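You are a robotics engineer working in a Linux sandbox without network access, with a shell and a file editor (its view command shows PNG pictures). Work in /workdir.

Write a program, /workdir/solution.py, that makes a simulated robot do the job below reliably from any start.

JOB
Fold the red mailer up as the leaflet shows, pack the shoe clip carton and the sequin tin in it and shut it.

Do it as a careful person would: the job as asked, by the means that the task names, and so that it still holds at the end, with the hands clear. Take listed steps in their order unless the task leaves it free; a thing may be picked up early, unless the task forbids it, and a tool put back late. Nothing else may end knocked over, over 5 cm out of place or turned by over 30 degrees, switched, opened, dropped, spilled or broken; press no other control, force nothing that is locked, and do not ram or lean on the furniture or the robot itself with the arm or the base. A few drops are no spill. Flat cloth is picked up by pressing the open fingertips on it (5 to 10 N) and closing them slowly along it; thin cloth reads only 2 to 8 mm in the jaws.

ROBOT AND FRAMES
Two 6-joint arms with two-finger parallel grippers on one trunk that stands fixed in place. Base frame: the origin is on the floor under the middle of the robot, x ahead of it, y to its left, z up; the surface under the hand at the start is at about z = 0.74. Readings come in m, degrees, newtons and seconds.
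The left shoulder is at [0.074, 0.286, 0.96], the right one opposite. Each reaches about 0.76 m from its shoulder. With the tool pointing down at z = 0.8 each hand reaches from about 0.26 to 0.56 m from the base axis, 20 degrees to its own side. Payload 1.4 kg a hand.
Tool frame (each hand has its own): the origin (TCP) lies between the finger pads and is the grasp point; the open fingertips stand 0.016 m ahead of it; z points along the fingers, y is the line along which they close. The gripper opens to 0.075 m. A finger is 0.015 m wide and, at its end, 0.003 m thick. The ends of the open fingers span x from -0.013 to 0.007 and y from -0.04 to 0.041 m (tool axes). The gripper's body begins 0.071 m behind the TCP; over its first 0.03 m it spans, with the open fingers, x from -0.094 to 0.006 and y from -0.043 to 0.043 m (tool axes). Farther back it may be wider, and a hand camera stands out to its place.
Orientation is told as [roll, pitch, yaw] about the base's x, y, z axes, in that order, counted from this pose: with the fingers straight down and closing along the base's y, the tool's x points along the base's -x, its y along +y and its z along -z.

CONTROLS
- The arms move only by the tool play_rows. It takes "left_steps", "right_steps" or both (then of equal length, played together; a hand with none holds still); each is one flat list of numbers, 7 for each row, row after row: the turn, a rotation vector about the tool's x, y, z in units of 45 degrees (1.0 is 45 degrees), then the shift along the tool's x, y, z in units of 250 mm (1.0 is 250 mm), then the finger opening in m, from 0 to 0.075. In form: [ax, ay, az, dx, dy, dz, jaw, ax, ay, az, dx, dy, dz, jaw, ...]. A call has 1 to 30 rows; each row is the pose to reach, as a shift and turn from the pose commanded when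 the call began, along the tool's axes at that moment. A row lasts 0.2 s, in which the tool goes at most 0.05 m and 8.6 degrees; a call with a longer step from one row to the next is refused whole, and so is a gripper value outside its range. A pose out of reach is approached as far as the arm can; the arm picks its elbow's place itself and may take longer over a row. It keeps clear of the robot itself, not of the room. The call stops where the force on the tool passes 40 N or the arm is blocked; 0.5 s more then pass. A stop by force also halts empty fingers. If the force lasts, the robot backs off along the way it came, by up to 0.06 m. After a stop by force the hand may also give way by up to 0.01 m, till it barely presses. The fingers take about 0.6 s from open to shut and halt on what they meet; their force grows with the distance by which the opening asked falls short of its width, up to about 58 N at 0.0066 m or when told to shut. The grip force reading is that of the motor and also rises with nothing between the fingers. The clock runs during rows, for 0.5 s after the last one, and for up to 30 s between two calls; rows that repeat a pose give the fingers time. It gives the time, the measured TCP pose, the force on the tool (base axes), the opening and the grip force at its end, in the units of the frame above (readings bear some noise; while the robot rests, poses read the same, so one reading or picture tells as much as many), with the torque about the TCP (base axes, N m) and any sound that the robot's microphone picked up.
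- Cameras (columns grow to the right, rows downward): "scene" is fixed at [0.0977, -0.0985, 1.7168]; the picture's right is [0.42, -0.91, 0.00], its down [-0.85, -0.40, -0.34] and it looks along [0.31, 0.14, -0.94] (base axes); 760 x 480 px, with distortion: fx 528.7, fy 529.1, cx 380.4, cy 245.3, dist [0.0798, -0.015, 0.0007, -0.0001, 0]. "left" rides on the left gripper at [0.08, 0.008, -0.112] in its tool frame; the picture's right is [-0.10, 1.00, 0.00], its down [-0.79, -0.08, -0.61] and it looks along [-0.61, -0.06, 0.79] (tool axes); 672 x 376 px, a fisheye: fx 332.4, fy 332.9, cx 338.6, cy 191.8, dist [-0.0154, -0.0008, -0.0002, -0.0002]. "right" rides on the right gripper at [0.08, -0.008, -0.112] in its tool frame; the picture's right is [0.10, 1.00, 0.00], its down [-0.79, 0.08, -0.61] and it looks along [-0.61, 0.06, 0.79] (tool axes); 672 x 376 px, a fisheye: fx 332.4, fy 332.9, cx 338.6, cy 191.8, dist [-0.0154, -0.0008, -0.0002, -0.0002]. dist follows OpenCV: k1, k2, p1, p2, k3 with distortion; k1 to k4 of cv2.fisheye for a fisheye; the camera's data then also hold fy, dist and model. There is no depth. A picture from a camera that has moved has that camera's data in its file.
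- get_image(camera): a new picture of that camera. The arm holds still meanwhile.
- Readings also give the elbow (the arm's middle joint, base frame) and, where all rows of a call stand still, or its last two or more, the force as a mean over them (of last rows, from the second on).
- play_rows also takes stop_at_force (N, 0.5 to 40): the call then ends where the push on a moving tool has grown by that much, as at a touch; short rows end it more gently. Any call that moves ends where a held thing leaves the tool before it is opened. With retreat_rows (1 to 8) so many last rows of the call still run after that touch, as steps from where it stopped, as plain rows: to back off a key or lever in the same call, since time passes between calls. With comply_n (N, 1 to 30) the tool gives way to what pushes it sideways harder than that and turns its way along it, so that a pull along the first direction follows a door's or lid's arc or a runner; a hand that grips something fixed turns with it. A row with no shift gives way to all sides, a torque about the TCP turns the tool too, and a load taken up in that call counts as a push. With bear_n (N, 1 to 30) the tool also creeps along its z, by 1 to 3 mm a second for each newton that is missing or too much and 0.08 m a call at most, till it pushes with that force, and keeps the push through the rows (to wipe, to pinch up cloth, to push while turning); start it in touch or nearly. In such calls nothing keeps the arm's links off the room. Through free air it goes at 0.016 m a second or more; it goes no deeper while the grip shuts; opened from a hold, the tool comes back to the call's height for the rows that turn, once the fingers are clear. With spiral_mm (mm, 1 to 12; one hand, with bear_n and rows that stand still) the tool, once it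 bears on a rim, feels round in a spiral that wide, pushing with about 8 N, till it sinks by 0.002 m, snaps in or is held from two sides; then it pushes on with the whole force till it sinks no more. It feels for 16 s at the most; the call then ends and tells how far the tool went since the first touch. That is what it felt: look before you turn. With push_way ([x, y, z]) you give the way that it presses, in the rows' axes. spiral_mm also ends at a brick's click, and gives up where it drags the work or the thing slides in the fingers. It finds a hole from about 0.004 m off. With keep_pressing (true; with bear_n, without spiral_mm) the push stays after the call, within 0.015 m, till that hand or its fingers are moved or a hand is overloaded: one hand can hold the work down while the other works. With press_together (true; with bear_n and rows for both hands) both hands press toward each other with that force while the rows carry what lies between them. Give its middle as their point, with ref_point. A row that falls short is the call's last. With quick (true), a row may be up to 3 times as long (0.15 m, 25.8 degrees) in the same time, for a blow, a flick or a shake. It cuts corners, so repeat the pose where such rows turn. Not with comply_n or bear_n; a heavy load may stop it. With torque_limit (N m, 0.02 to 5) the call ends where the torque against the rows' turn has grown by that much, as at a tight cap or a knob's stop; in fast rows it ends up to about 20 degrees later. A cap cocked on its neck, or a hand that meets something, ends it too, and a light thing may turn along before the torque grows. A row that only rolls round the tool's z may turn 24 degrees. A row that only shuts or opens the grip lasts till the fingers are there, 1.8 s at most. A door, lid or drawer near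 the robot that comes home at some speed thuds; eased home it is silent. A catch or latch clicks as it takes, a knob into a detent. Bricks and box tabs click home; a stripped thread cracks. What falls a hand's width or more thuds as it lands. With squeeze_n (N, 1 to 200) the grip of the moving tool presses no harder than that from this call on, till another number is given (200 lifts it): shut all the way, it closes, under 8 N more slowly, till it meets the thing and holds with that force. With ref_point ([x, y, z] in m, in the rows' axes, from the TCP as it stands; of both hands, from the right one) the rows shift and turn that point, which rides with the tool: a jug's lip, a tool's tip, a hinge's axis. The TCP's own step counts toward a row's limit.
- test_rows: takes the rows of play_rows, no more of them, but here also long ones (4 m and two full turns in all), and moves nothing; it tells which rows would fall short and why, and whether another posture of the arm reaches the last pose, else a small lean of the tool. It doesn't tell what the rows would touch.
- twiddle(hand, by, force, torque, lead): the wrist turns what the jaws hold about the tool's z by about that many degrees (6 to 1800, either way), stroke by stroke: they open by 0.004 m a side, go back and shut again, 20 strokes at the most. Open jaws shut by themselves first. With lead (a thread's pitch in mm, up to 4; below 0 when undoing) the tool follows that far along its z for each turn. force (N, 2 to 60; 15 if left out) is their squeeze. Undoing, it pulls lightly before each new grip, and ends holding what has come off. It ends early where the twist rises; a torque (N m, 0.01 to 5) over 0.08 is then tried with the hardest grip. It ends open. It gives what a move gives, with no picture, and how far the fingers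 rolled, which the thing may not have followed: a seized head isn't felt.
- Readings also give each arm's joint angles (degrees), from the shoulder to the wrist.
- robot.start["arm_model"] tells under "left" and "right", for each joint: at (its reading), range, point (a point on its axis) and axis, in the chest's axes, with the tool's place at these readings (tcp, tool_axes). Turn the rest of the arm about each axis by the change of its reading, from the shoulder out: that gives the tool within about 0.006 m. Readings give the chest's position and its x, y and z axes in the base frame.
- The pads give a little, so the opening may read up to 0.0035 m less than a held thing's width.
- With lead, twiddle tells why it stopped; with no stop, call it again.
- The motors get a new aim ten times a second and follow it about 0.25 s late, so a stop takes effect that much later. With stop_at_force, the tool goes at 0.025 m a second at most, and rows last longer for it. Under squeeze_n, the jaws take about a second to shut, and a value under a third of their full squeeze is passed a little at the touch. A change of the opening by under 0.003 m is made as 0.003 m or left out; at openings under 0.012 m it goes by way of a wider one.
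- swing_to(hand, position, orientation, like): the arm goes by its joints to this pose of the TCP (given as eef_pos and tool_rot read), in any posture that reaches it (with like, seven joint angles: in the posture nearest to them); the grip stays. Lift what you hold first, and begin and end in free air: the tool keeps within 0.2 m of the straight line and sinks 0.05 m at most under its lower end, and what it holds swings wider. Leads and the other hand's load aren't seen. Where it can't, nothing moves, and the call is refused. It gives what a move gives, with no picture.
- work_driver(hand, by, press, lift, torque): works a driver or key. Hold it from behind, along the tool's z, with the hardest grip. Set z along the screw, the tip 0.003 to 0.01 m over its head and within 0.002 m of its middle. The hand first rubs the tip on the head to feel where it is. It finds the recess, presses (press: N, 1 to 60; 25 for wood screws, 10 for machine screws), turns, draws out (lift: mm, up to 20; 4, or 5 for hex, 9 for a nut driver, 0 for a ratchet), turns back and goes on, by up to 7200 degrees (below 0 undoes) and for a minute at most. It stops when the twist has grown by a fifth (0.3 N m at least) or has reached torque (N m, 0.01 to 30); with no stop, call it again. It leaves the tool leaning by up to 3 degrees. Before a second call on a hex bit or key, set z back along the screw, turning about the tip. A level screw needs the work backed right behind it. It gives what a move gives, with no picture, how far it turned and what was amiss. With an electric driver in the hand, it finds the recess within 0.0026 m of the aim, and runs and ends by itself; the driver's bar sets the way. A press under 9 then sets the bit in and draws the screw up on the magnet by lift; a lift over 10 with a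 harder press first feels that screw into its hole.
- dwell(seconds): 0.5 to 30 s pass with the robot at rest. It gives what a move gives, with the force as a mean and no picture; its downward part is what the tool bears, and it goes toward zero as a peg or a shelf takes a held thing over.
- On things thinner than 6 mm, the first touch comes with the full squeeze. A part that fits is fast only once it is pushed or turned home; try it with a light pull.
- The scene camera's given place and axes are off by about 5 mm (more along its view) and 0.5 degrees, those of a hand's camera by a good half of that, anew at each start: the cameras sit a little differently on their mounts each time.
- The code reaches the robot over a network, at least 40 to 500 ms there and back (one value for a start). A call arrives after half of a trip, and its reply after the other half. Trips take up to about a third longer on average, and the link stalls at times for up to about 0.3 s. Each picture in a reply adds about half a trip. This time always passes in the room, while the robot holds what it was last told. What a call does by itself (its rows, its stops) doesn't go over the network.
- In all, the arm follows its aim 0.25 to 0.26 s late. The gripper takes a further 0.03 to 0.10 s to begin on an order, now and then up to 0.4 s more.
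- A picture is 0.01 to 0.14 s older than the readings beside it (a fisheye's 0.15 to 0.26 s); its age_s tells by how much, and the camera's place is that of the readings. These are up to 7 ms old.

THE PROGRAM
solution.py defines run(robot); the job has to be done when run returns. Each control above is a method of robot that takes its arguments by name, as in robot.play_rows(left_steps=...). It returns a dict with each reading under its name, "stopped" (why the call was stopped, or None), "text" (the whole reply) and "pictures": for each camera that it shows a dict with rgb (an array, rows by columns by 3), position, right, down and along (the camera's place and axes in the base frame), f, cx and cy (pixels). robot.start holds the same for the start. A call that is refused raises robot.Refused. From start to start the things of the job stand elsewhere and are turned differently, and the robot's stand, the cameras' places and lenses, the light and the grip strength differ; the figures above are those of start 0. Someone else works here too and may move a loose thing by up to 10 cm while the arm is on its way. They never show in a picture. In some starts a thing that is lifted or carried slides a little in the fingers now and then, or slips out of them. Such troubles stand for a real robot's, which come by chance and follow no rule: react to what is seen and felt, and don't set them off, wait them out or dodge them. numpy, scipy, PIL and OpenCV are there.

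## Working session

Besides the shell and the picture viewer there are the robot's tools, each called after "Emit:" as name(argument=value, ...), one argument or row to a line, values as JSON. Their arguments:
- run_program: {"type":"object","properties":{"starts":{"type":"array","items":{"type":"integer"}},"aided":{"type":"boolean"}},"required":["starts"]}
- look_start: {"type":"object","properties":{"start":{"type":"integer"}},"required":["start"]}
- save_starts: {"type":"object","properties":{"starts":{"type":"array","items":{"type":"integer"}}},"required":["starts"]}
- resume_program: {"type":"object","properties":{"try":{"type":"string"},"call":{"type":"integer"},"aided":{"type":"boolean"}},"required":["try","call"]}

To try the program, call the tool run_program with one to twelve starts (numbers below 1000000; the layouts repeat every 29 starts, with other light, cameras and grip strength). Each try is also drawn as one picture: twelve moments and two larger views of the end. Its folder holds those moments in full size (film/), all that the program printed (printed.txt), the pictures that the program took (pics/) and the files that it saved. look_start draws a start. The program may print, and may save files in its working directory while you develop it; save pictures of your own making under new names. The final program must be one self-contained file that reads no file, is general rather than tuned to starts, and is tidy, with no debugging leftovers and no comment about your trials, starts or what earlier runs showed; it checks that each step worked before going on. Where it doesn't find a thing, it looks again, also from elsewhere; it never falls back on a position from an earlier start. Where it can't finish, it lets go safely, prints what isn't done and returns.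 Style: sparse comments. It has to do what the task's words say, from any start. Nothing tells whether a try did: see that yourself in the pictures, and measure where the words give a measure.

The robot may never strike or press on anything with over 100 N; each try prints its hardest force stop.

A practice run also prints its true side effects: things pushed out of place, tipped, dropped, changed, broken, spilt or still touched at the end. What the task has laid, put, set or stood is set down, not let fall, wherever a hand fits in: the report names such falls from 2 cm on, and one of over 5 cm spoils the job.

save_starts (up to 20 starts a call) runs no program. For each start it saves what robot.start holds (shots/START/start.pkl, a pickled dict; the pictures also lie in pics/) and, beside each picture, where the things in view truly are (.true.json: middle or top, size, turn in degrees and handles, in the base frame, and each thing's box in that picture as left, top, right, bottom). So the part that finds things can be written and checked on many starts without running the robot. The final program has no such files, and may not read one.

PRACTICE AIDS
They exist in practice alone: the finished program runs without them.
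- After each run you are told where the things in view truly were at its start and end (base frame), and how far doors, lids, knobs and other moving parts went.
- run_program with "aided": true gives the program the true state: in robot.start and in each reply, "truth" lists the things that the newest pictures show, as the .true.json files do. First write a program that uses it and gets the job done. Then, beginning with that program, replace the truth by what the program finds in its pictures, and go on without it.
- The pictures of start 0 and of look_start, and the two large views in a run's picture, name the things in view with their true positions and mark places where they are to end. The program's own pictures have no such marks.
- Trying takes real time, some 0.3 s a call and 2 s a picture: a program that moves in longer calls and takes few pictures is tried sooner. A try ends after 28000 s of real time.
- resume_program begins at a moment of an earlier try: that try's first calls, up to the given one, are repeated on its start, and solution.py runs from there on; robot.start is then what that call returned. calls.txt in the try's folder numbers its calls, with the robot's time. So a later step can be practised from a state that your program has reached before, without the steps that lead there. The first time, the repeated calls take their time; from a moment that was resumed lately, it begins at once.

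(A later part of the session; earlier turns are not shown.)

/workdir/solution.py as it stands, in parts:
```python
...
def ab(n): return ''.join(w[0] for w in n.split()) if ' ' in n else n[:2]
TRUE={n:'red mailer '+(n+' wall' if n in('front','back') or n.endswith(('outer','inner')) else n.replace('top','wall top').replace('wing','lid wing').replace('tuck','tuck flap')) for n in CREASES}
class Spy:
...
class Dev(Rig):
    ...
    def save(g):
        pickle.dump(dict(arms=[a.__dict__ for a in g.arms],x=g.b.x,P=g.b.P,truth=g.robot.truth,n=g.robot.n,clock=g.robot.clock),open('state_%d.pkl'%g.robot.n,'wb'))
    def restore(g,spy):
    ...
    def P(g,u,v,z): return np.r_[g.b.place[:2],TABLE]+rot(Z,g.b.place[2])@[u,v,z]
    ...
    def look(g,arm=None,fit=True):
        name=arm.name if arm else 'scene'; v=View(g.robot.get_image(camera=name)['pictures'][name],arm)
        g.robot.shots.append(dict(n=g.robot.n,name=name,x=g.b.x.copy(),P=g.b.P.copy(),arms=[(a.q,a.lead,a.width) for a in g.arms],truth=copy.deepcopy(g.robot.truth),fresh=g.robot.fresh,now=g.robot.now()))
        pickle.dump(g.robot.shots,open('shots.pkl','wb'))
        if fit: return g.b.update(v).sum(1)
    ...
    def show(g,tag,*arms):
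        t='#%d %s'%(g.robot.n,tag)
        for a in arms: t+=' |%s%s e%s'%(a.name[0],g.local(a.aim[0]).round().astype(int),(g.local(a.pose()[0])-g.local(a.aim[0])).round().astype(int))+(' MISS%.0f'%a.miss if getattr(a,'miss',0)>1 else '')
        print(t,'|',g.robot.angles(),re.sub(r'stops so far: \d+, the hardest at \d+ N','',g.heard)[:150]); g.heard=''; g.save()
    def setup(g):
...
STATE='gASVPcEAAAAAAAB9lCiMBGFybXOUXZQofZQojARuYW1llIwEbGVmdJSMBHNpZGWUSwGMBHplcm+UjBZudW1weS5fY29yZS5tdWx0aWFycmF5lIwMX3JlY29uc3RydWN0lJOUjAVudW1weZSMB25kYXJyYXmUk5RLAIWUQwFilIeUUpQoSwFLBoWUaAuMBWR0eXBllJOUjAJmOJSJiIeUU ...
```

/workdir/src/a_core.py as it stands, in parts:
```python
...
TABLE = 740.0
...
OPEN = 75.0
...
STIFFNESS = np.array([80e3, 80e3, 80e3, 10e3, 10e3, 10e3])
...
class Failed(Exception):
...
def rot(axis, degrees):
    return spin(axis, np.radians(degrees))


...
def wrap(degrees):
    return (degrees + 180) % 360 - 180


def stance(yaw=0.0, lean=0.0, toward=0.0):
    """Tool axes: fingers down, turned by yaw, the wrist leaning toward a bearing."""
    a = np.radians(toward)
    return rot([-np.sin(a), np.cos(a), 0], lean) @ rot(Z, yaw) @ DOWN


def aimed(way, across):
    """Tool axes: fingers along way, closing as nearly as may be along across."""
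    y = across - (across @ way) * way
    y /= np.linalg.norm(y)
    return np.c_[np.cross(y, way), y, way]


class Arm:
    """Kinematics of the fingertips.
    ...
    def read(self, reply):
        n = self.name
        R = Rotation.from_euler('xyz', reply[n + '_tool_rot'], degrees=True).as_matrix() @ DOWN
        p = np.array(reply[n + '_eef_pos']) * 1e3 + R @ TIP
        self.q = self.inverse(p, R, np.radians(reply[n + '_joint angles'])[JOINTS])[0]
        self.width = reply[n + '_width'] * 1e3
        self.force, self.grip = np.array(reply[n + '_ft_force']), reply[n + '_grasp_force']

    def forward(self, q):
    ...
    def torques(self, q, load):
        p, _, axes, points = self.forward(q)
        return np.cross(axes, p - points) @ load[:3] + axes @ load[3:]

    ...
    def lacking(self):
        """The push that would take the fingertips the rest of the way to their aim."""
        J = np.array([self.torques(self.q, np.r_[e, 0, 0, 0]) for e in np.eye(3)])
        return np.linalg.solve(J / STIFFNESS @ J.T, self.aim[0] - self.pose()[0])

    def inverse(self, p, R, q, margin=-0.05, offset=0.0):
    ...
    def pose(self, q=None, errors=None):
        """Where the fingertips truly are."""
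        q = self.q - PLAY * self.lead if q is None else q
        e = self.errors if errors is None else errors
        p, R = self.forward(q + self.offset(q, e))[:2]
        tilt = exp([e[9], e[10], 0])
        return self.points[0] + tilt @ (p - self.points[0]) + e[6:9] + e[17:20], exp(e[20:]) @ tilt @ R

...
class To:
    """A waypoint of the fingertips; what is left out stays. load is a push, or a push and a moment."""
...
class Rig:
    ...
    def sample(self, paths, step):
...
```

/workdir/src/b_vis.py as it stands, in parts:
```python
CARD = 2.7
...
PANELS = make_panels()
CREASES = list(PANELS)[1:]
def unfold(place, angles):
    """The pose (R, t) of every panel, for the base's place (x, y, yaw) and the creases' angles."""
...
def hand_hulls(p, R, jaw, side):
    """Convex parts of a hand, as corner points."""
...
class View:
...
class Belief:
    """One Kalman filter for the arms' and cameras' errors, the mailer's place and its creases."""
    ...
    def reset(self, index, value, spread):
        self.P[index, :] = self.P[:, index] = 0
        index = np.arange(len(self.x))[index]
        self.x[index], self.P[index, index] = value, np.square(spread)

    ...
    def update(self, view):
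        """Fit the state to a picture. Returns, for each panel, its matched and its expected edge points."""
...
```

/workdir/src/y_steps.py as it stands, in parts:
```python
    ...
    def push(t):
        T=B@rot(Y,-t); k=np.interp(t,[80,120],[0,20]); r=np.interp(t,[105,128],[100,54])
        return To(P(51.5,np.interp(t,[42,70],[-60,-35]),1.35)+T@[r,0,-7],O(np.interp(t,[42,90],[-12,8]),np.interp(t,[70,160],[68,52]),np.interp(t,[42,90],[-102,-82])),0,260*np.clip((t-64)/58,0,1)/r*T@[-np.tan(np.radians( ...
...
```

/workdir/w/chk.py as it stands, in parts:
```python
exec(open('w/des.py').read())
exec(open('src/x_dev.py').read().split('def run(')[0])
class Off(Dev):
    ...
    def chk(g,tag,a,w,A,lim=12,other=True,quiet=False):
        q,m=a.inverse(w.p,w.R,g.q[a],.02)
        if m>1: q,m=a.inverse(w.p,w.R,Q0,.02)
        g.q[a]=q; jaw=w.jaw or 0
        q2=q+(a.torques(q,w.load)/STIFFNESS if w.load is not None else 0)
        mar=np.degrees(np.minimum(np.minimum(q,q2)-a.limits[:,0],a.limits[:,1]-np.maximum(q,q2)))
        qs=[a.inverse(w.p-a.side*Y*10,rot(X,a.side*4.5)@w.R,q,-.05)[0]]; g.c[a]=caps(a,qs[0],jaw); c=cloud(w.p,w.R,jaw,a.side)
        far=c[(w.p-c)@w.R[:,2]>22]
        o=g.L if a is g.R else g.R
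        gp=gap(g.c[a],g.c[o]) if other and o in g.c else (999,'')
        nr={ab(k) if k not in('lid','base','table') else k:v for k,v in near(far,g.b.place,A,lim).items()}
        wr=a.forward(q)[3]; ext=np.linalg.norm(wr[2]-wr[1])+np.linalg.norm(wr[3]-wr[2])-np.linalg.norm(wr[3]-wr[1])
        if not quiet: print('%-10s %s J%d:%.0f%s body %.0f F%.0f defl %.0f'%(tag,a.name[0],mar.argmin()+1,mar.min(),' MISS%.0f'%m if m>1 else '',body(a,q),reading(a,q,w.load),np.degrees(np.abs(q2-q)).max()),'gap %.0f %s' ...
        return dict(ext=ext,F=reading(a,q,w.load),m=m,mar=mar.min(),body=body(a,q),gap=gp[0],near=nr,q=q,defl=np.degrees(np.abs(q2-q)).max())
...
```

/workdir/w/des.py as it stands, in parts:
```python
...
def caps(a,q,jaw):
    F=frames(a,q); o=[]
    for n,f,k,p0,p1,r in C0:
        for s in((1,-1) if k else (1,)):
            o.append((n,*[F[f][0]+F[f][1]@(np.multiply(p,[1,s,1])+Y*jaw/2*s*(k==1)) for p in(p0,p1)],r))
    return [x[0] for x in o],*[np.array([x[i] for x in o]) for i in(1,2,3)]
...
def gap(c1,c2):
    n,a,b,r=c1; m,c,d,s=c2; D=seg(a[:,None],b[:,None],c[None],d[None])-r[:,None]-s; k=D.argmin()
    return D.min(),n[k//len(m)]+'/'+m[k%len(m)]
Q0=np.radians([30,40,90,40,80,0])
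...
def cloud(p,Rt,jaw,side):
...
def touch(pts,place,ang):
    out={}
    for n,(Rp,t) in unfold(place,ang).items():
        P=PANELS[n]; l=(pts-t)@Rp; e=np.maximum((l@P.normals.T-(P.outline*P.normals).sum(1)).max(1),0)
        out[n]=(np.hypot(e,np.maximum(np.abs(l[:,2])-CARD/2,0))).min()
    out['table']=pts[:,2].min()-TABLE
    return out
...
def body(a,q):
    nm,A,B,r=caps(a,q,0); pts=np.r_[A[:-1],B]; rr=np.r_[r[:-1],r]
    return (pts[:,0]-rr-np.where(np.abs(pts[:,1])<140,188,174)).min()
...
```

```bash
cd /workdir; mkdir -p old/v1; cp src/*.py old/v1/; cp w/chk.py old/v1/; git -C /workdir status >/dev/null 2>&1; rm src/y_steps.py
cat > src/c_job.py <<'EOF'


# Work on the mailer is written for the left arm in the mailer's own axes (u, v, height above
# the table) and mirrored for the right arm, so v always grows toward the arm's own side.
STATION = np.array([0.0, 240.0, 110.0])


def vec(*parts):
    return np.array(parts, float)


def sin(degrees):
    return np.sin(np.radians(degrees))


def cos(degrees):
    return np.cos(np.radians(degrees))


def keyed(t, *rows):
    rows = np.array(rows, float)
    return [np.interp(t, rows[:, 0], column) for column in rows.T[1:]]


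def hand(yaw, back=0.0, out=0.0):
    """Tool axes, the wrist leaning back toward the robot and out toward the arm's own side."""
    return rot(Y, -back) @ rot(X, -out) @ stance(yaw)


def rod(lean, bearing):
    return stance(bearing - 90, lean, bearing)


def slant(T, sweep, toe):
    """A way in from the side, swept toward the crease of a panel with the axes T and toed in toward it."""
    return T @ [-cos(toe) * sin(sweep), -cos(toe) * cos(sweep), sin(toe)]


def behind(w, by):
    return To(w.p - by * w.R[:, 2], w.R, w.jaw)


def unloaded(shape, *stops):
    return [To(w.p, w.R, w.jaw, 0 * Z) for w in (shape(t)[0] for t in stops)]


def press(u, v, push):
    return [To(vec(u, v, 10), step=12), To(vec(u, v, 3), step=4), To(load=-push * Z / 2), To(load=-push * Z)]


def against(name, point, R, angles, moment):
    """Shut fingers on the outside of a panel, turning it about its crease."""
    panel = PANELS[name]
    T, t = unfold((0, 0, 0), [angles.get(crease, 0) for crease in CREASES])[name]
    t = t - TABLE * Z
    p = T @ [*point, -CARD / 2] + t
    f = np.linspace(0, 1, 60)[:, None, None]
    skin = np.concatenate([(h[:4] * (1 - f) + h[4:8] * f).reshape(-1, 3) for h in hand_hulls(p, R, 0, 1)[3:]])
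    skin = (skin - t) @ T
    over = (skin @ panel.normals.T < (panel.outline * panel.normals).sum(1)).all(1)
    lever = np.linalg.norm(np.cross(panel.axis, [*point, 0] - panel.pivot))
    return To(p - T[:, 2] * (skin[over, 2].max() + CARD / 2), R, 0, moment / lever * T[:, 2]), T, angles


class Hands(Rig):
    """Moves in the mailer's axes."""

    def __init__(self, robot):
        super().__init__(robot)
        self.belief = Belief(self.arms)

    def other(self, arm):
        return self.arms[arm is self.left]

    def axes(self, arm):
        return rot(Z, self.belief.place[2]) * [1, arm.side, 1]

    def world(self, arm, w):
        B, origin = self.axes(arm), np.r_[self.belief.place[:2], TABLE]
        return To(None if w.p is None else origin + B @ w.p, None if w.R is None else B @ w.R * [1, arm.side, 1], w.jaw,
                  None if w.load is None else np.r_[B @ w.load[:3], arm.side * B @ w.load[3:]], w.step)

    def aim(self, arm):
        B, origin = self.axes(arm), np.r_[self.belief.place[:2], TABLE]
        return To(B.T @ (arm.aim[0] - origin), B.T @ arm.aim[1] * [1, arm.side, 1])

    def crease(self, arm, name):
        return CREASES.index(name.replace('left', arm.name))

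    def angle(self, arm, name):
        return self.belief.angles[self.crease(arm, name)]

    def expect(self, arm, angles, spread=3.0):
        for name, angle in angles.items():
            self.belief.reset([self.belief.ANGLES.start + self.crease(arm, name)], angle, spread)

    def demand(self, condition, trouble):
        if not condition:
            raise Failed(trouble)

    def go(self, paths, step=30.0, hold=0, **options):
        paths = {arm: [self.world(arm, w) for w in path] for arm, path in paths.items()}
        self.demand(self.move(paths, step, hold, **options), 'a move was cut short')

    def ready(self, arm, R, jaw):
        """Waypoints that turn the hand well clear of the mailer."""
        return [To(STATION), To(R=R, jaw=jaw)]

    def leave(self, arm, height=75.0):
        """Waypoints that take a hand up from where it presses, and out to the side."""
        p = self.aim(arm).p
        return [To(load=0 * Z), To(p + 10 * Z, step=10), To(vec(p[0], p[1] + 10, height)), To(vec(0, STATION[1], height))]

    def park(self, *arms):
        self.go({arm: self.ready(arm, hand(-10, 0, 35), OPEN) for arm in arms or self.arms}, hold=2)

    def sweep(self, arm, shape, stops, limit=2.0, step=10.0):
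        """Follow a panel round its crease; what the fingertips lag behind is made up by a harder push."""
        extra = np.zeros(3)
        for start, end in zip(stops, stops[1:]):
            path = []
            for t in np.linspace(start, end, int(abs(end - start) // 8) + 2)[1:]:
                w, T, angles = shape(t)
                w.load[:3] += T @ extra
                path.append(w)
            self.go({arm: path}, step)
            extra = np.clip(extra + 0.7 * (self.axes(arm) @ T).T @ arm.lacking(), -limit, limit)

    def prise(self, arm, pin, way, R, rolls, squeeze=24):
        """Pin the card with one finger, catch its edge with the other and roll the hand to lift that edge."""
        def rolled(angle, width, jaw=None):
            T = rot(np.cross(way, Z), angle)
            half = width / 2 * T @ way
            at = vec(*pin, CARD + 6 * abs(R[2, 0])) + half + (71 - width) / 2 * way * (angle > 0)
            return To(at, T @ R, jaw, np.r_[-20 * Z, np.cross(half, 20 * Z) * (1 if angle > 0 else 0.2)])

        w = rolled(-2, OPEN)
        self.go({arm: self.ready(arm, w.R, OPEN) + [To(vec(*w.p[:2], 80)), To(w.p + 30 * Z, step=12)]}, hold=2)
        self.look(arm)
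        self.go({arm: [To(w.p + 7 * Z, w.R)]}, 6)
        self.settle(arm)
        self.go({arm: [To(w.p, step=4), w]}, hold=1)
        self.go({arm: [rolled(-2, 71, jaw=0)]}, hold=5, squeeze_n=squeeze)
        for angle in rolls:
            self.go({arm: [rolled(angle, max(arm.width, 50))]}, 6)
            self.demand(arm.width > 38, 'the edge slipped from under the finger')

    def let_go(self, arm):
        load = np.r_[self.axes(arm).T @ arm.load[:3], arm.side * self.axes(arm).T @ arm.load[3:]]
        w = self.aim(arm)
        self.go({arm: [To(load=load / 4), To(jaw=min(OPEN, max(arm.width, 50) + 6), load=0 * Z), To(), To(w.p - 15 * w.R[:, 2], step=8),
                       To(w.p - 15 * w.R[:, 2] + 60 * Z, step=20)]})
EOF
cat > src/d_fold.py <<'EOF'


class Folder(Hands):
    def front_wall(self):
        pusher, holder = self.right, self.left
        self.prise(holder, (-36.5, 40), -X, hand(-90), (7, 14, 21, 28, 35))
        self.wait(3)
        self.let_go(holder)
        self.expect(holder, {'front': 14})
        R, H = hand(-92, 27, 42), hand(-30, -16, 38)

        def shape(t):
            r, over = keyed(t, (70, 58.5, 13), (100, 47, 0))
            moment, skew = keyed(t, (rest, 0, 35), (36, 380, 25), (70, 270, 8), (100, 270, 0), (150, 270, -20))
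            T = rot(Y, t)
            edge = vec(-51.5, 55, CARD / 2) + T @ [-r, 0, -CARD / 2]
            tip = edge + min(over, (edge[2] - 11) / -R[2, 2]) * R[:, 2]
            return To(tip + 25 * R[:, 1], R, 50, moment / r * T @ [sin(skew) / cos(skew), 0, 1]), T, {'front': t}

        self.go({holder: [To(vec(0, 60, 100), H, 0), To(vec(12, 15, 50))] + press(12, 15, 20),
                 pusher: self.ready(pusher, R, OPEN) + [To(vec(-90, 150, 110)), To(vec(-100, 60, 70))]}, hold=2)
        self.look(pusher)
        rest = self.angle(pusher, 'front')
        w, = unloaded(shape, rest)
        self.go({pusher: [To(w.p + [-12, 0, 25], jaw=50), To(w.p + [-10, 0, 0], step=5)]})
        self.settle(pusher)
        self.sweep(pusher, shape, [rest, 25, 38, 55, 78, 102, 125, 142, 150])
        self.wait(3)
        self.go({pusher: unloaded(shape, 140, 120, 100, 75)}, 12)
        self.expect(holder, {'front': 85})
        self.go({pusher: [behind(self.aim(pusher), 60), To(vec(-70, 200, 110))], holder: self.leave(holder, 90)})
        self.park()

    def back_wall(self):
        lifter, holder = self.left, self.right

        def lift(t, rest=0):
            r, v, sweep, toe, moment, skew = keyed(
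                t, (0, 100, 62, -32, -20, 0, 0), (12, 101, 61, -22, -22, 380, 0), (30, 103, 59, -6, -23, 380, 0),
                (45, 104, 58, 7, -19, 340, 0), (70, 104, 58, 20, -6, 270, 0), (90, 104, 58, 24, 4, 270, 0),
                (120, 100, 58, 22, 14, 270, 8))
            T = rot(Y, -t)
            R = aimed(slant(T, sweep, toe), -rot(Y, -min(t, 21 + 0.7 * t))[:, 2])
            tip = np.maximum(vec(51.5, v, CARD / 2) + T @ [r, 0, -CARD / 2], [-99, 0, 3.3])
            moment *= np.clip((t - rest) / (rest + 1), 0, 1)
            return To(tip - OPEN / 2 * R[:, 1], R, OPEN, moment / r * T @ [-sin(skew), 0, 1]), T, {'back': t}

        def shove(t):
            r, v, sweep, toe, moment, skew = keyed(
                t, (52, 100, 58, 27, 0, 0, 0), (66, 100, 55, 25, 2, 0, 0), (90, 85, 50, 25, 10, 110, 5),
                (120, 56, 45, 25, 26, 265, 18), (140, 52, 45, 18, 38, 400, 18), (150, 52, 45, 14, 42, 480, 15))
            T = rot(Y, -t)
            way = slant(T, sweep, toe)
            R = aimed(way, np.cross(way, T[:, 2]))
            tip = vec(51.5, v, CARD / 2) + T @ [r, 0, -CARD / 2] - 6 * R[:, 0]
            return To(tip, R, 0, moment / r * T @ [-sin(skew), 0, 1]), T, {'back': t}

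        w, = unloaded(lift, 0)
        outside = w.p - 62 * w.R[:, 2] * [1, 1, 0]
        self.go({lifter: self.ready(lifter, w.R, OPEN) + [To(outside + 50 * Z), To(outside + 3 * Z, step=8)]}, hold=1)
        self.prise(holder, (37.5, 92), X, hand(-90, 0, 22), [6], squeeze=17)
        self.expect(holder, {'back': 9})
        self.go({lifter: [To(w.p + 2 * Z)]}, 14, hold=1)
        self.let_go(holder)
        self.go({holder: [To(vec(6, 75, 70), hand(-95, 0, 28), 0), To(vec(6, 62, 30))] + press(6, 62, 20)}, hold=1)
        self.sweep(lifter, lift, [0, 15, 35, 60, 80], limit=1.5)
        self.go({lifter: unloaded(lift, 70, 55, 42)}, 16)
        self.expect(holder, {'back': 42})
        self.go({holder: self.leave(holder)[:3] + [To(vec(0, 190, 60), hand(-90, 0, 30), OPEN)] + press(0, 190, 18)}, hold=1)
        self.sweep(lifter, lambda t: lift(t, 40), [42, 62, 80, 100, 120], limit=1.5)
        self.go({lifter: unloaded(lift, 108, 92, 76, 62)}, 16)
        self.expect(holder, {'back': 60})
        self.go({lifter: [behind(self.aim(lifter), 90)]})
        w, = unloaded(shove, 52)
        self.go({lifter: [To(self.aim(lifter).p + 20 * Y, jaw=0), behind(w, 90), To(w.p, step=16)]})
        self.sweep(lifter, shove, [55, 85, 108, 128, 140, 146])
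        self.wait(3)
        self.go({lifter: unloaded(shove, 135, 120, 105, 90, 72)}, 16)
        self.expect(holder, {'back': 80})
        self.go({lifter: [behind(self.aim(lifter), 100), To(vec(70, 220, 130))], holder: self.leave(holder)})
        self.park()

    def carry(self, arm, goal):
        """Slide the mailer to another place by its front wall."""
        lean = 90 - self.angle(arm, 'front')
        at = vec(-51.5 - 30 * sin(lean), 45, 30)
        self.go({arm: self.ready(arm, hand(-90, lean, 15), 45) + [To(at + 50 * Z), To(at, step=12)]}, hold=1)
        self.go({arm: [To(jaw=0)]}, hold=3, squeeze_n=15)
        self.demand(0.5 < arm.width < 6, 'the front wall is not between the fingers')
        w = self.aim(arm)
        self.belief.reset(self.belief.PLACE, goal, [4, 4, 2])
        self.go({arm: [To(w.p + Z, w.R)]}, 8, hold=1)
        self.go({arm: [To(jaw=30), To(), To(), To(w.p + 50 * Z, step=15), To(vec(-20, STATION[1], 90))]})
        self.park(arm)

    def hold_floor(self, arm, push=14):
        self.go({arm: self.ready(arm, hand(-90, 0, 25), 30) + [To(vec(0, 62, 80))] + press(0, 50, push)}, hold=1)

    def ear(self, arm, wall):
        name, ahead = 'left %s ear' % wall, 1 if wall == 'back' else -1
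        upright, rest = self.angle(arm, wall), self.angle(arm, name)

        def shape(t):
            bearing = np.interp(t, [30, 140], [92, 128]) if wall == 'back' else np.interp(t, [0, 110], [108, 122])
            moment = np.interp(t - rest, [0, 15, 35, 80], [0, 100, 100, 75])
            return against(name, (66 * ahead, 121), rod(np.interp(t, [60, 140], [55, 58]), bearing),
                           {wall: upright, name: t}, moment)

        w, T, _ = shape(rest)
        w = To(w.p - 8 * T[:, 2], w.R, 0)
        self.go({arm: self.ready(arm, w.R, 0) + [behind(w, 70), To(w.p, step=10)]})
        self.sweep(arm, shape, [rest, 30, 60, 90, 120, 145], limit=1)
        self.wait(2)
        back = unloaded(shape, 130, 110, 90, 65)
        self.expect(arm, {name: 75})
        self.go({arm: back + [behind(back[-1], 70)]}, 14)
EOF
cat > src/x_dev.py <<'EOF'


import re, pickle, os, sys, time, copy
np.set_printoptions(precision=1, suppress=True, linewidth=220)
def ab(n): return ''.join(w[0] for w in n.split()) if ' ' in n else n[:2]
def ang(base=None,**k):
    a=np.zeros(16) if base is None else np.array(base,float)
    for n,v in k.items(): a[[ab(c) for c in CREASES].index(n)]=v
    return a
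def ii(p): return '[%s]'%' '.join('%d'%round(x) for x in p)
TRUE={n:'red mailer '+(n+' wall' if n in('front','back') or n.endswith(('outer','inner')) else n.replace('top','wall top').replace('wing','lid wing').replace('tuck','tuck flap')) for n in CREASES}
class Spy:
    def __init__(s,robot):
        s._r=robot; s.start=robot.start; s.Refused=robot.Refused; s.truth={}; s.fresh=[]; s.n=0; s.clock=0; s.take(robot.start); s.shots=[]; s.last=np.zeros(16); s.lastp=np.zeros(4); s.text=''
    def take(s,r):
        s.clock=r.get('clock',s.clock); s.text=r['text']
        if 'truth' in r:
            for t in r['truth']: s.truth[t['name']]=t
            s.fresh=[t['name'] for t in r['truth']]
        return r
    def __getattr__(s,k):
        def f(**a):
            s.n+=1; return s.take(getattr(s._r,k)(**a))
        return f
    def place(s):
        m=s.truth['red mailer']; return np.array([m['centre'][0]*1e3,m['centre'][1]*1e3,wrap(m['yaw']+90)])
    def now(s): return np.array([s.truth[TRUE[n]]['now'] if TRUE[n] in s.truth else 0 for n in CREASES])
    def news(s):
        if 'red mailer' not in s.truth: return ''
        a=s.now(); k=np.abs(a-s.last)>1.5; s.last=np.where(k,a,s.last); p=np.r_[s.place(),s.truth['red mailer'].get('tilt') or 0]
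        t=' '.join('%s%.0f'%(ab(n),x) for n,x,c in zip(CREASES,a,k) if c)
        if np.abs(p-s.lastp).max()>1.5: s.lastp=p; t+=' box'+ii(p)
        return t
class Dev(Folder):
    def __init__(g,robot):
        if robot.start['clock']>0: g.restore(Spy(robot))
        else: super().__init__(Spy(robot))
        g.L,g.R=g.arms; g.quiet=True
    def save(g):
        pickle.dump(dict(arms=[a.__dict__ for a in g.arms],x=g.belief.x,P=g.belief.P,truth=g.robot.truth,n=g.robot.n,clock=g.robot.clock,more=getattr(g,'more',{})),open('state_%d.pkl'%g.robot.n,'wb'))
    def restore(g,spy):
        import base64; s=pickle.loads(base64.b64decode(STATE)); g.robot=spy; spy.n=s['n']; spy.truth={**s['truth'],**spy.truth}; g.heard=''
        g.left,g.right=g.arms=[Arm.__new__(Arm) for _ in 'lr']; g.more=s.get('more',{})
        for a,d in zip(g.arms,s['arms']): a.__dict__.update(d); a.slack=a.slack*np.ones((2,1))
        g.belief=Belief(g.arms); g.belief.x[:]=s['x']; g.belief.P=s['P']
        if abs(s['clock']-spy.clock)>2: print('CLOCK',s['clock'],spy.clock)
    def where(g):
        f=sys._getframe(2); o=[]
        while f and f.f_code.co_name!='run':
            if f.f_code.co_name not in('go','wait','move','look'): o.append(f.f_code.co_name)
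            f=f.f_back
        return o[0] if o else 'run'
    def tell(g,tag,arms=(),force=False):
        t=''; news=g.robot.news(); heard=re.sub(r'stops so far: \d+, the hardest at \d+ N','',g.heard).strip()[:130]
        for a in arms:
            e=g.axes(a).T@(a.pose()[0]-a.aim[0]); t+=' %s%se%s'%(a.name[0],ii(g.aim(a).p),ii(e))+(' MISS%.0f'%a.miss if getattr(a,'miss',0)>1 else '')+(' w%.1f'%a.width if abs(a.width-a.jaw)>2 else '')
            force|=np.abs(e).max()>9 or getattr(a,'miss',0)>1
        g.save()
        if news or heard or force or not g.quiet: print('#%d %s%s | %s %s'%(g.robot.n,tag,t,news,heard))
        g.heard=''
    def move(g,paths,*a,**k):
        ok=super().move(paths,*a,**k); g.tell(g.where(),list(paths)); return ok
    def wait(g,s=.5): super().wait(s); g.tell('wait')
    def shoot(g,arm=None):
        name=arm.name if arm else 'scene'; v=View(g.robot.get_image(camera=name)['pictures'][name],arm); b=g.belief
        g.robot.shots.append(dict(n=g.robot.n,name=name,x=b.x.copy(),P=b.P.copy(),arms=[(a.q,a.lead,a.width) for a in g.arms],truth=copy.deepcopy(g.robot.truth),fresh=g.robot.fresh,now=g.robot.now()))
        pickle.dump(g.robot.shots,open('shots.pkl','wb')); return v
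    def look(g,*arms):
        b=g.belief; t=''
        for i,a in enumerate(arms):
            v=g.shoot(a)
            if not i:
                b.reset(b.ANGLES,g.robot.now(),2); b.reset(b.PLACE,g.robot.place()+g.more.get('off',[1.7,-7,.2]),[4,4,1.5])
            t+=ii(b.update(v).sum(1))
        g.more['off']=b.place-g.robot.place(); g.tell('look %s off%s'%(t,g.more['off']),force=True)
EOF
cat > mk <<'EOF'
cat src/a_core.py src/b_vis.py src/c_job.py src/d_fold.py src/x_dev.py $1 > solution.py
[ -n "$2" ] && echo "STATE='$(base64 -w0 runs/$2_*/state_$3.pkl)'" >> solution.py
python -m py_compile solution.py
EOF
cat > w/dry.py <<'EOF'
exec(open('w/des.py').read().replace('def aimed','def aimed_'))
for f in('src/c_job.py','src/d_fold.py','src/x_dev.py'): exec(open(f).read())
Top=Dev.__mro__[1]
class Dry(Top):
    def __init__(g,place,lim=8,**A):
        g.arms=g.L,g.R=g.left,g.right=L,R; g.belief=Belief(g.arms); g.belief.place[:]=place; g.belief.angles[:]=ang(**A); g.lim=lim; g.c={}; g.heard=''; g.pend=None
        for a in g.arms:
            a.errors=np.zeros(23); w=g.world(a,To(STATION,hand(-10,0,35))); a.aim=w.p,w.R; a.q=a.inverse(w.p,w.R,Q0)[0]; a.jaw=a.width=75; a.load=np.zeros(6); g.c[a]=caps(a,a.q,75)
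    def look(g,*a): pass
    def wait(g,*a): pass
    def settle(g,*a,**k): pass
    def demand(g,*a): pass
    def sweep(g,arm,shape,stops,*a,**k):
        for t in stops[1:]:
            w,T,A=shape(t); g.expect(arm,A); g.check({arm:[(*g.full(arm,w),)]},'  sweep%d'%t,True)
    def full(g,a,w): w=g.world(a,w); return w.p,w.R,w.jaw,w.load
    def move(g,paths,step=30,hold=0,**k):
        f=sys._getframe(1)
        while f.f_code.co_name in('go',): f=f.f_back
        g.check(g.sample(paths,15),'%s:%d'%(f.f_code.co_name,f.f_lineno)); return True
    def check(g,rows,tag,contact=False):
        W={a:{} for a in rows}; n=len(next(iter(rows.values())))
        def worst(a,k,v,lim,extra=''):
            if v<lim and v<W[a].get(k,(1e9,))[0]: W[a][k]=(v,'%s%.0f%s'%(k,v,extra)+('@%s'%ii(g.aim(a).p) if n>1 else ''))
        for i in range(n):
            for a in rows:
                p,Rt,a.jaw,a.load=rows[a][i]; a.aim=p,Rt; a.width=a.jaw; q,m=a.inverse(p,Rt,a.q,.02)
                if m>1 and contact: q,m=a.inverse(p,Rt,Q0,.02)
                a.q=q; q2=q+a.torques(q,a.load)/STIFFNESS
                mar=np.degrees(np.minimum(np.minimum(q,q2)-a.limits[:,0],a.limits[:,1]-np.maximum(q,q2)))
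                worst(a,'MISS',-m,-1); worst(a,'J',mar.min(),14,'(%d)'%(mar.argmin()+1)); worst(a,'body',body(a,q),25); worst(a,'defl',-np.degrees(np.abs(q2-q)).max(),-15)
                wr=a.forward(q)[3]; worst(a,'ext',np.linalg.norm(wr[2]-wr[1])+np.linalg.norm(wr[3]-wr[2])-np.linalg.norm(wr[3]-wr[1]),50)
                g.c[a]=caps(a,a.inverse(p-a.side*Y*10,rot(X,a.side*4.5)@Rt,q,-.05)[0],a.jaw)
            for a in rows:
                p,Rt=a.aim; c=cloud(p,Rt,a.jaw,a.side); gp=gap(g.c[a],g.c[g.other(a)]); worst(a,'gap',gp[0],25,gp[1])
                near_=(p-c)@Rt[:,2]<=22
                for k,v in touch(c[~near_],g.belief.place,g.belief.angles).items(): worst(a,ab(k) if k not in('base','table','lid') else k,v,g.lim)
                if not contact:
                    for k,v in touch(c[near_],g.belief.place,g.belief.angles).items():
                        if k not in('base','table'): worst(a,'tip-'+ab(k),v,3)
        for a in rows:
            if W[a]: print(tag,a.name[0],' '.join(v[1] for v in W[a].values()))
EOF
cat > w/d13.py <<'EOF'
exec(open('w/dry.py').read())
g=Dry((390,0,15)); g.front_wall(); g.back_wall(); g.carry(g.L,(415,0,0)); g.hold_floor(g.R); g.ear(g.L,'back'); g.ear(g.L,'front'); g.go({g.R:g.leave(g.R)}); g.park()
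EOF
python w/d13.py
```

```text
prise:142 l tip-fr1@[-74 40 1]
prise:143 l tip-fr0
prise:145 l tip-fr1@[-72 40 4]
prise:145 l J10(4) ext37
let_go:151 l J1(4)@[-59 40 69] ext29@[-59 40 69] MISS-4@[-59 40 89]
front_wall:20 l J2(4)@[-53 42 90] ext32@[-53 42 90]
front_wall:20 r J1(6)@[0 240 110] ext47@[0 240 110] MISS-4@[0 240 110] body-6@[-100 60 70]
front_wall:25 r body-5@[-98 56 59]
  sweep25 r body12 fr5
  sweep38 r body18 fr5
  sweep55 r fr6
  sweep78 r fr6
front_wall:31 r J1(6)@[-70 200 110]
park:115 r MISS-4@[0 240 110] J1(6)@[-58 207 110] ext47@[0 240 110]
back_wall:60 l body-62@[0 240 110] J7(3)@[0 240 110] table8@[127 101 42]
prise:138 r J10(4)@[0 240 110] ext39@[75 92 80]
prise:140 r ext50@[75 92 22]
prise:142 r tip-ba3@[75 92 4] tip-ro0@[75 92 4] tip-rw2@[75 92 4]
prise:143 r tip-rbe0
prise:145 r tip-rbe1@[73 92 6]
back_wall:63 l lbe8@[143 76 41] table7@[158 51 41] lw0@[151 63 41] tip-lw0@[143 76 41] lid3@[158 51 41] tip-li1@[158 51 41]
let_go:151 r tip-rbe0@[73 92 8] tip-ba3@[73 92 8] tip-ro0@[73 92 8]
  sweep15 l lid7 lw0
  sweep35 l lw0
  sweep60 l lid1 tu7 lw0
  sweep80 l lid1 tu3 lw0
back_wall:67 l lw0@[81 49 105] tu0@[89 48 102] lid0@[105 46 95] tip-li0@[97 47 99]
back_wall:69 r tip-ri0@[0 190 3]
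  sweep62 l lid1 tu6 lw0
  sweep80 l lid1 tu3 lw0
  sweep100 l lid7 lw3
  sweep120 l body17 lw5
back_wall:71 l lw0@[27 57 110] tu0@[3 60 104] tip-li0@[12 59 109] tip-tu0@[12 59 109] lid5@[27 57 110] tip-lw0@[27 57 110]
back_wall:73 l lw0@[68 66 113] tip-li1@[68 66 113] tip-lw0@[68 66 113]
back_wall:75 l ext33@[144 138 108] J13(4)@[144 138 108]
  sweep85 l lid4 lw4
back_wall:80 r tip-ri0@[0 190 3] J14(6)@[0 240 75]
park:115 r J11(4)@[0 240 110] ext47@[0 240 110]
carry:88 l fr0 tip-fr0
carry:92 l fr0@[-54 45 31] tip-fr0@[-54 45 31]
hold_floor:97 r J14(4)@[25 235 110]
ear:116 l lbe0@[25 64 21] tip-lbe0@[25 64 21]
ear:111 l body15@[-95 176 54]
  sweep145 l fr4 lfe2
ear:116 l lfe0@[-21 68 19] tip-lfe0@[-21 68 19]
```

```bash
cd /workdir; ls; ls src w | head -150; cat mk; wc -l src/*.py
```

```text
__pycache__
mk
old
pics
runs
shots
solution.py
src
start0
w
src:
a_core.py
b_vis.py
c_job.py
d_fold.py
x_dev.py

w:
a.py
an10.py
an11.py
an12.py
an13.py
an14.py
an15.py
an16.py
an17.py
an2.py
an3.py
an4.py
an5.py
an6.py
an7.py
an8.py
an9.py
body.npy
caps.npy
chk.py
coll.pkl
d1.py
d10.py
d11.py
d12.py
d13.py
d2.py
d3.py
d4.py
d5.py
d6.py
d7.py
d8.py
d9.py
des.py
dry.py
e1.py
e10.py
e11.py
e12.py
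e13.py
e14.py
e15.py
e16.py
e17.py
e18.py
e19.py
e2.py
e20.py
e21.py
e22.py
e23.py
e24.py
e25.py
e26.py
e27.py
e28.py
e29.py
e3.py
e30.py
e31.py
e32.py
e33.py
e34.py
e35.py
e4.py
e5.py
e6.py
e7.py
e8.py
e9.py
geo.py
kin.py
leaf0.png
lib0.py
m0.png
m1.png
m2.png
m3.png
mont.py
o.png
off.py
place.py
poses.pkl
rect.png
refit.py
s_back.py
s_ear.py
setup.py
v.png
vis0.py
cat src/a_core.py src/b_vis.py src/c_job.py src/d_fold.py src/x_dev.py $1 > solution.py
[ -n "$2" ] && echo "STATE='$(base64 -w0 runs/$2_*/state_$3.pkl)'" >> solution.py
python -m py_compile solution.py
  296 src/a_core.py
  315 src/b_vis.py
  152 src/c_job.py
  116 src/d_fold.py
   75 src/x_dev.py
  954 total
```

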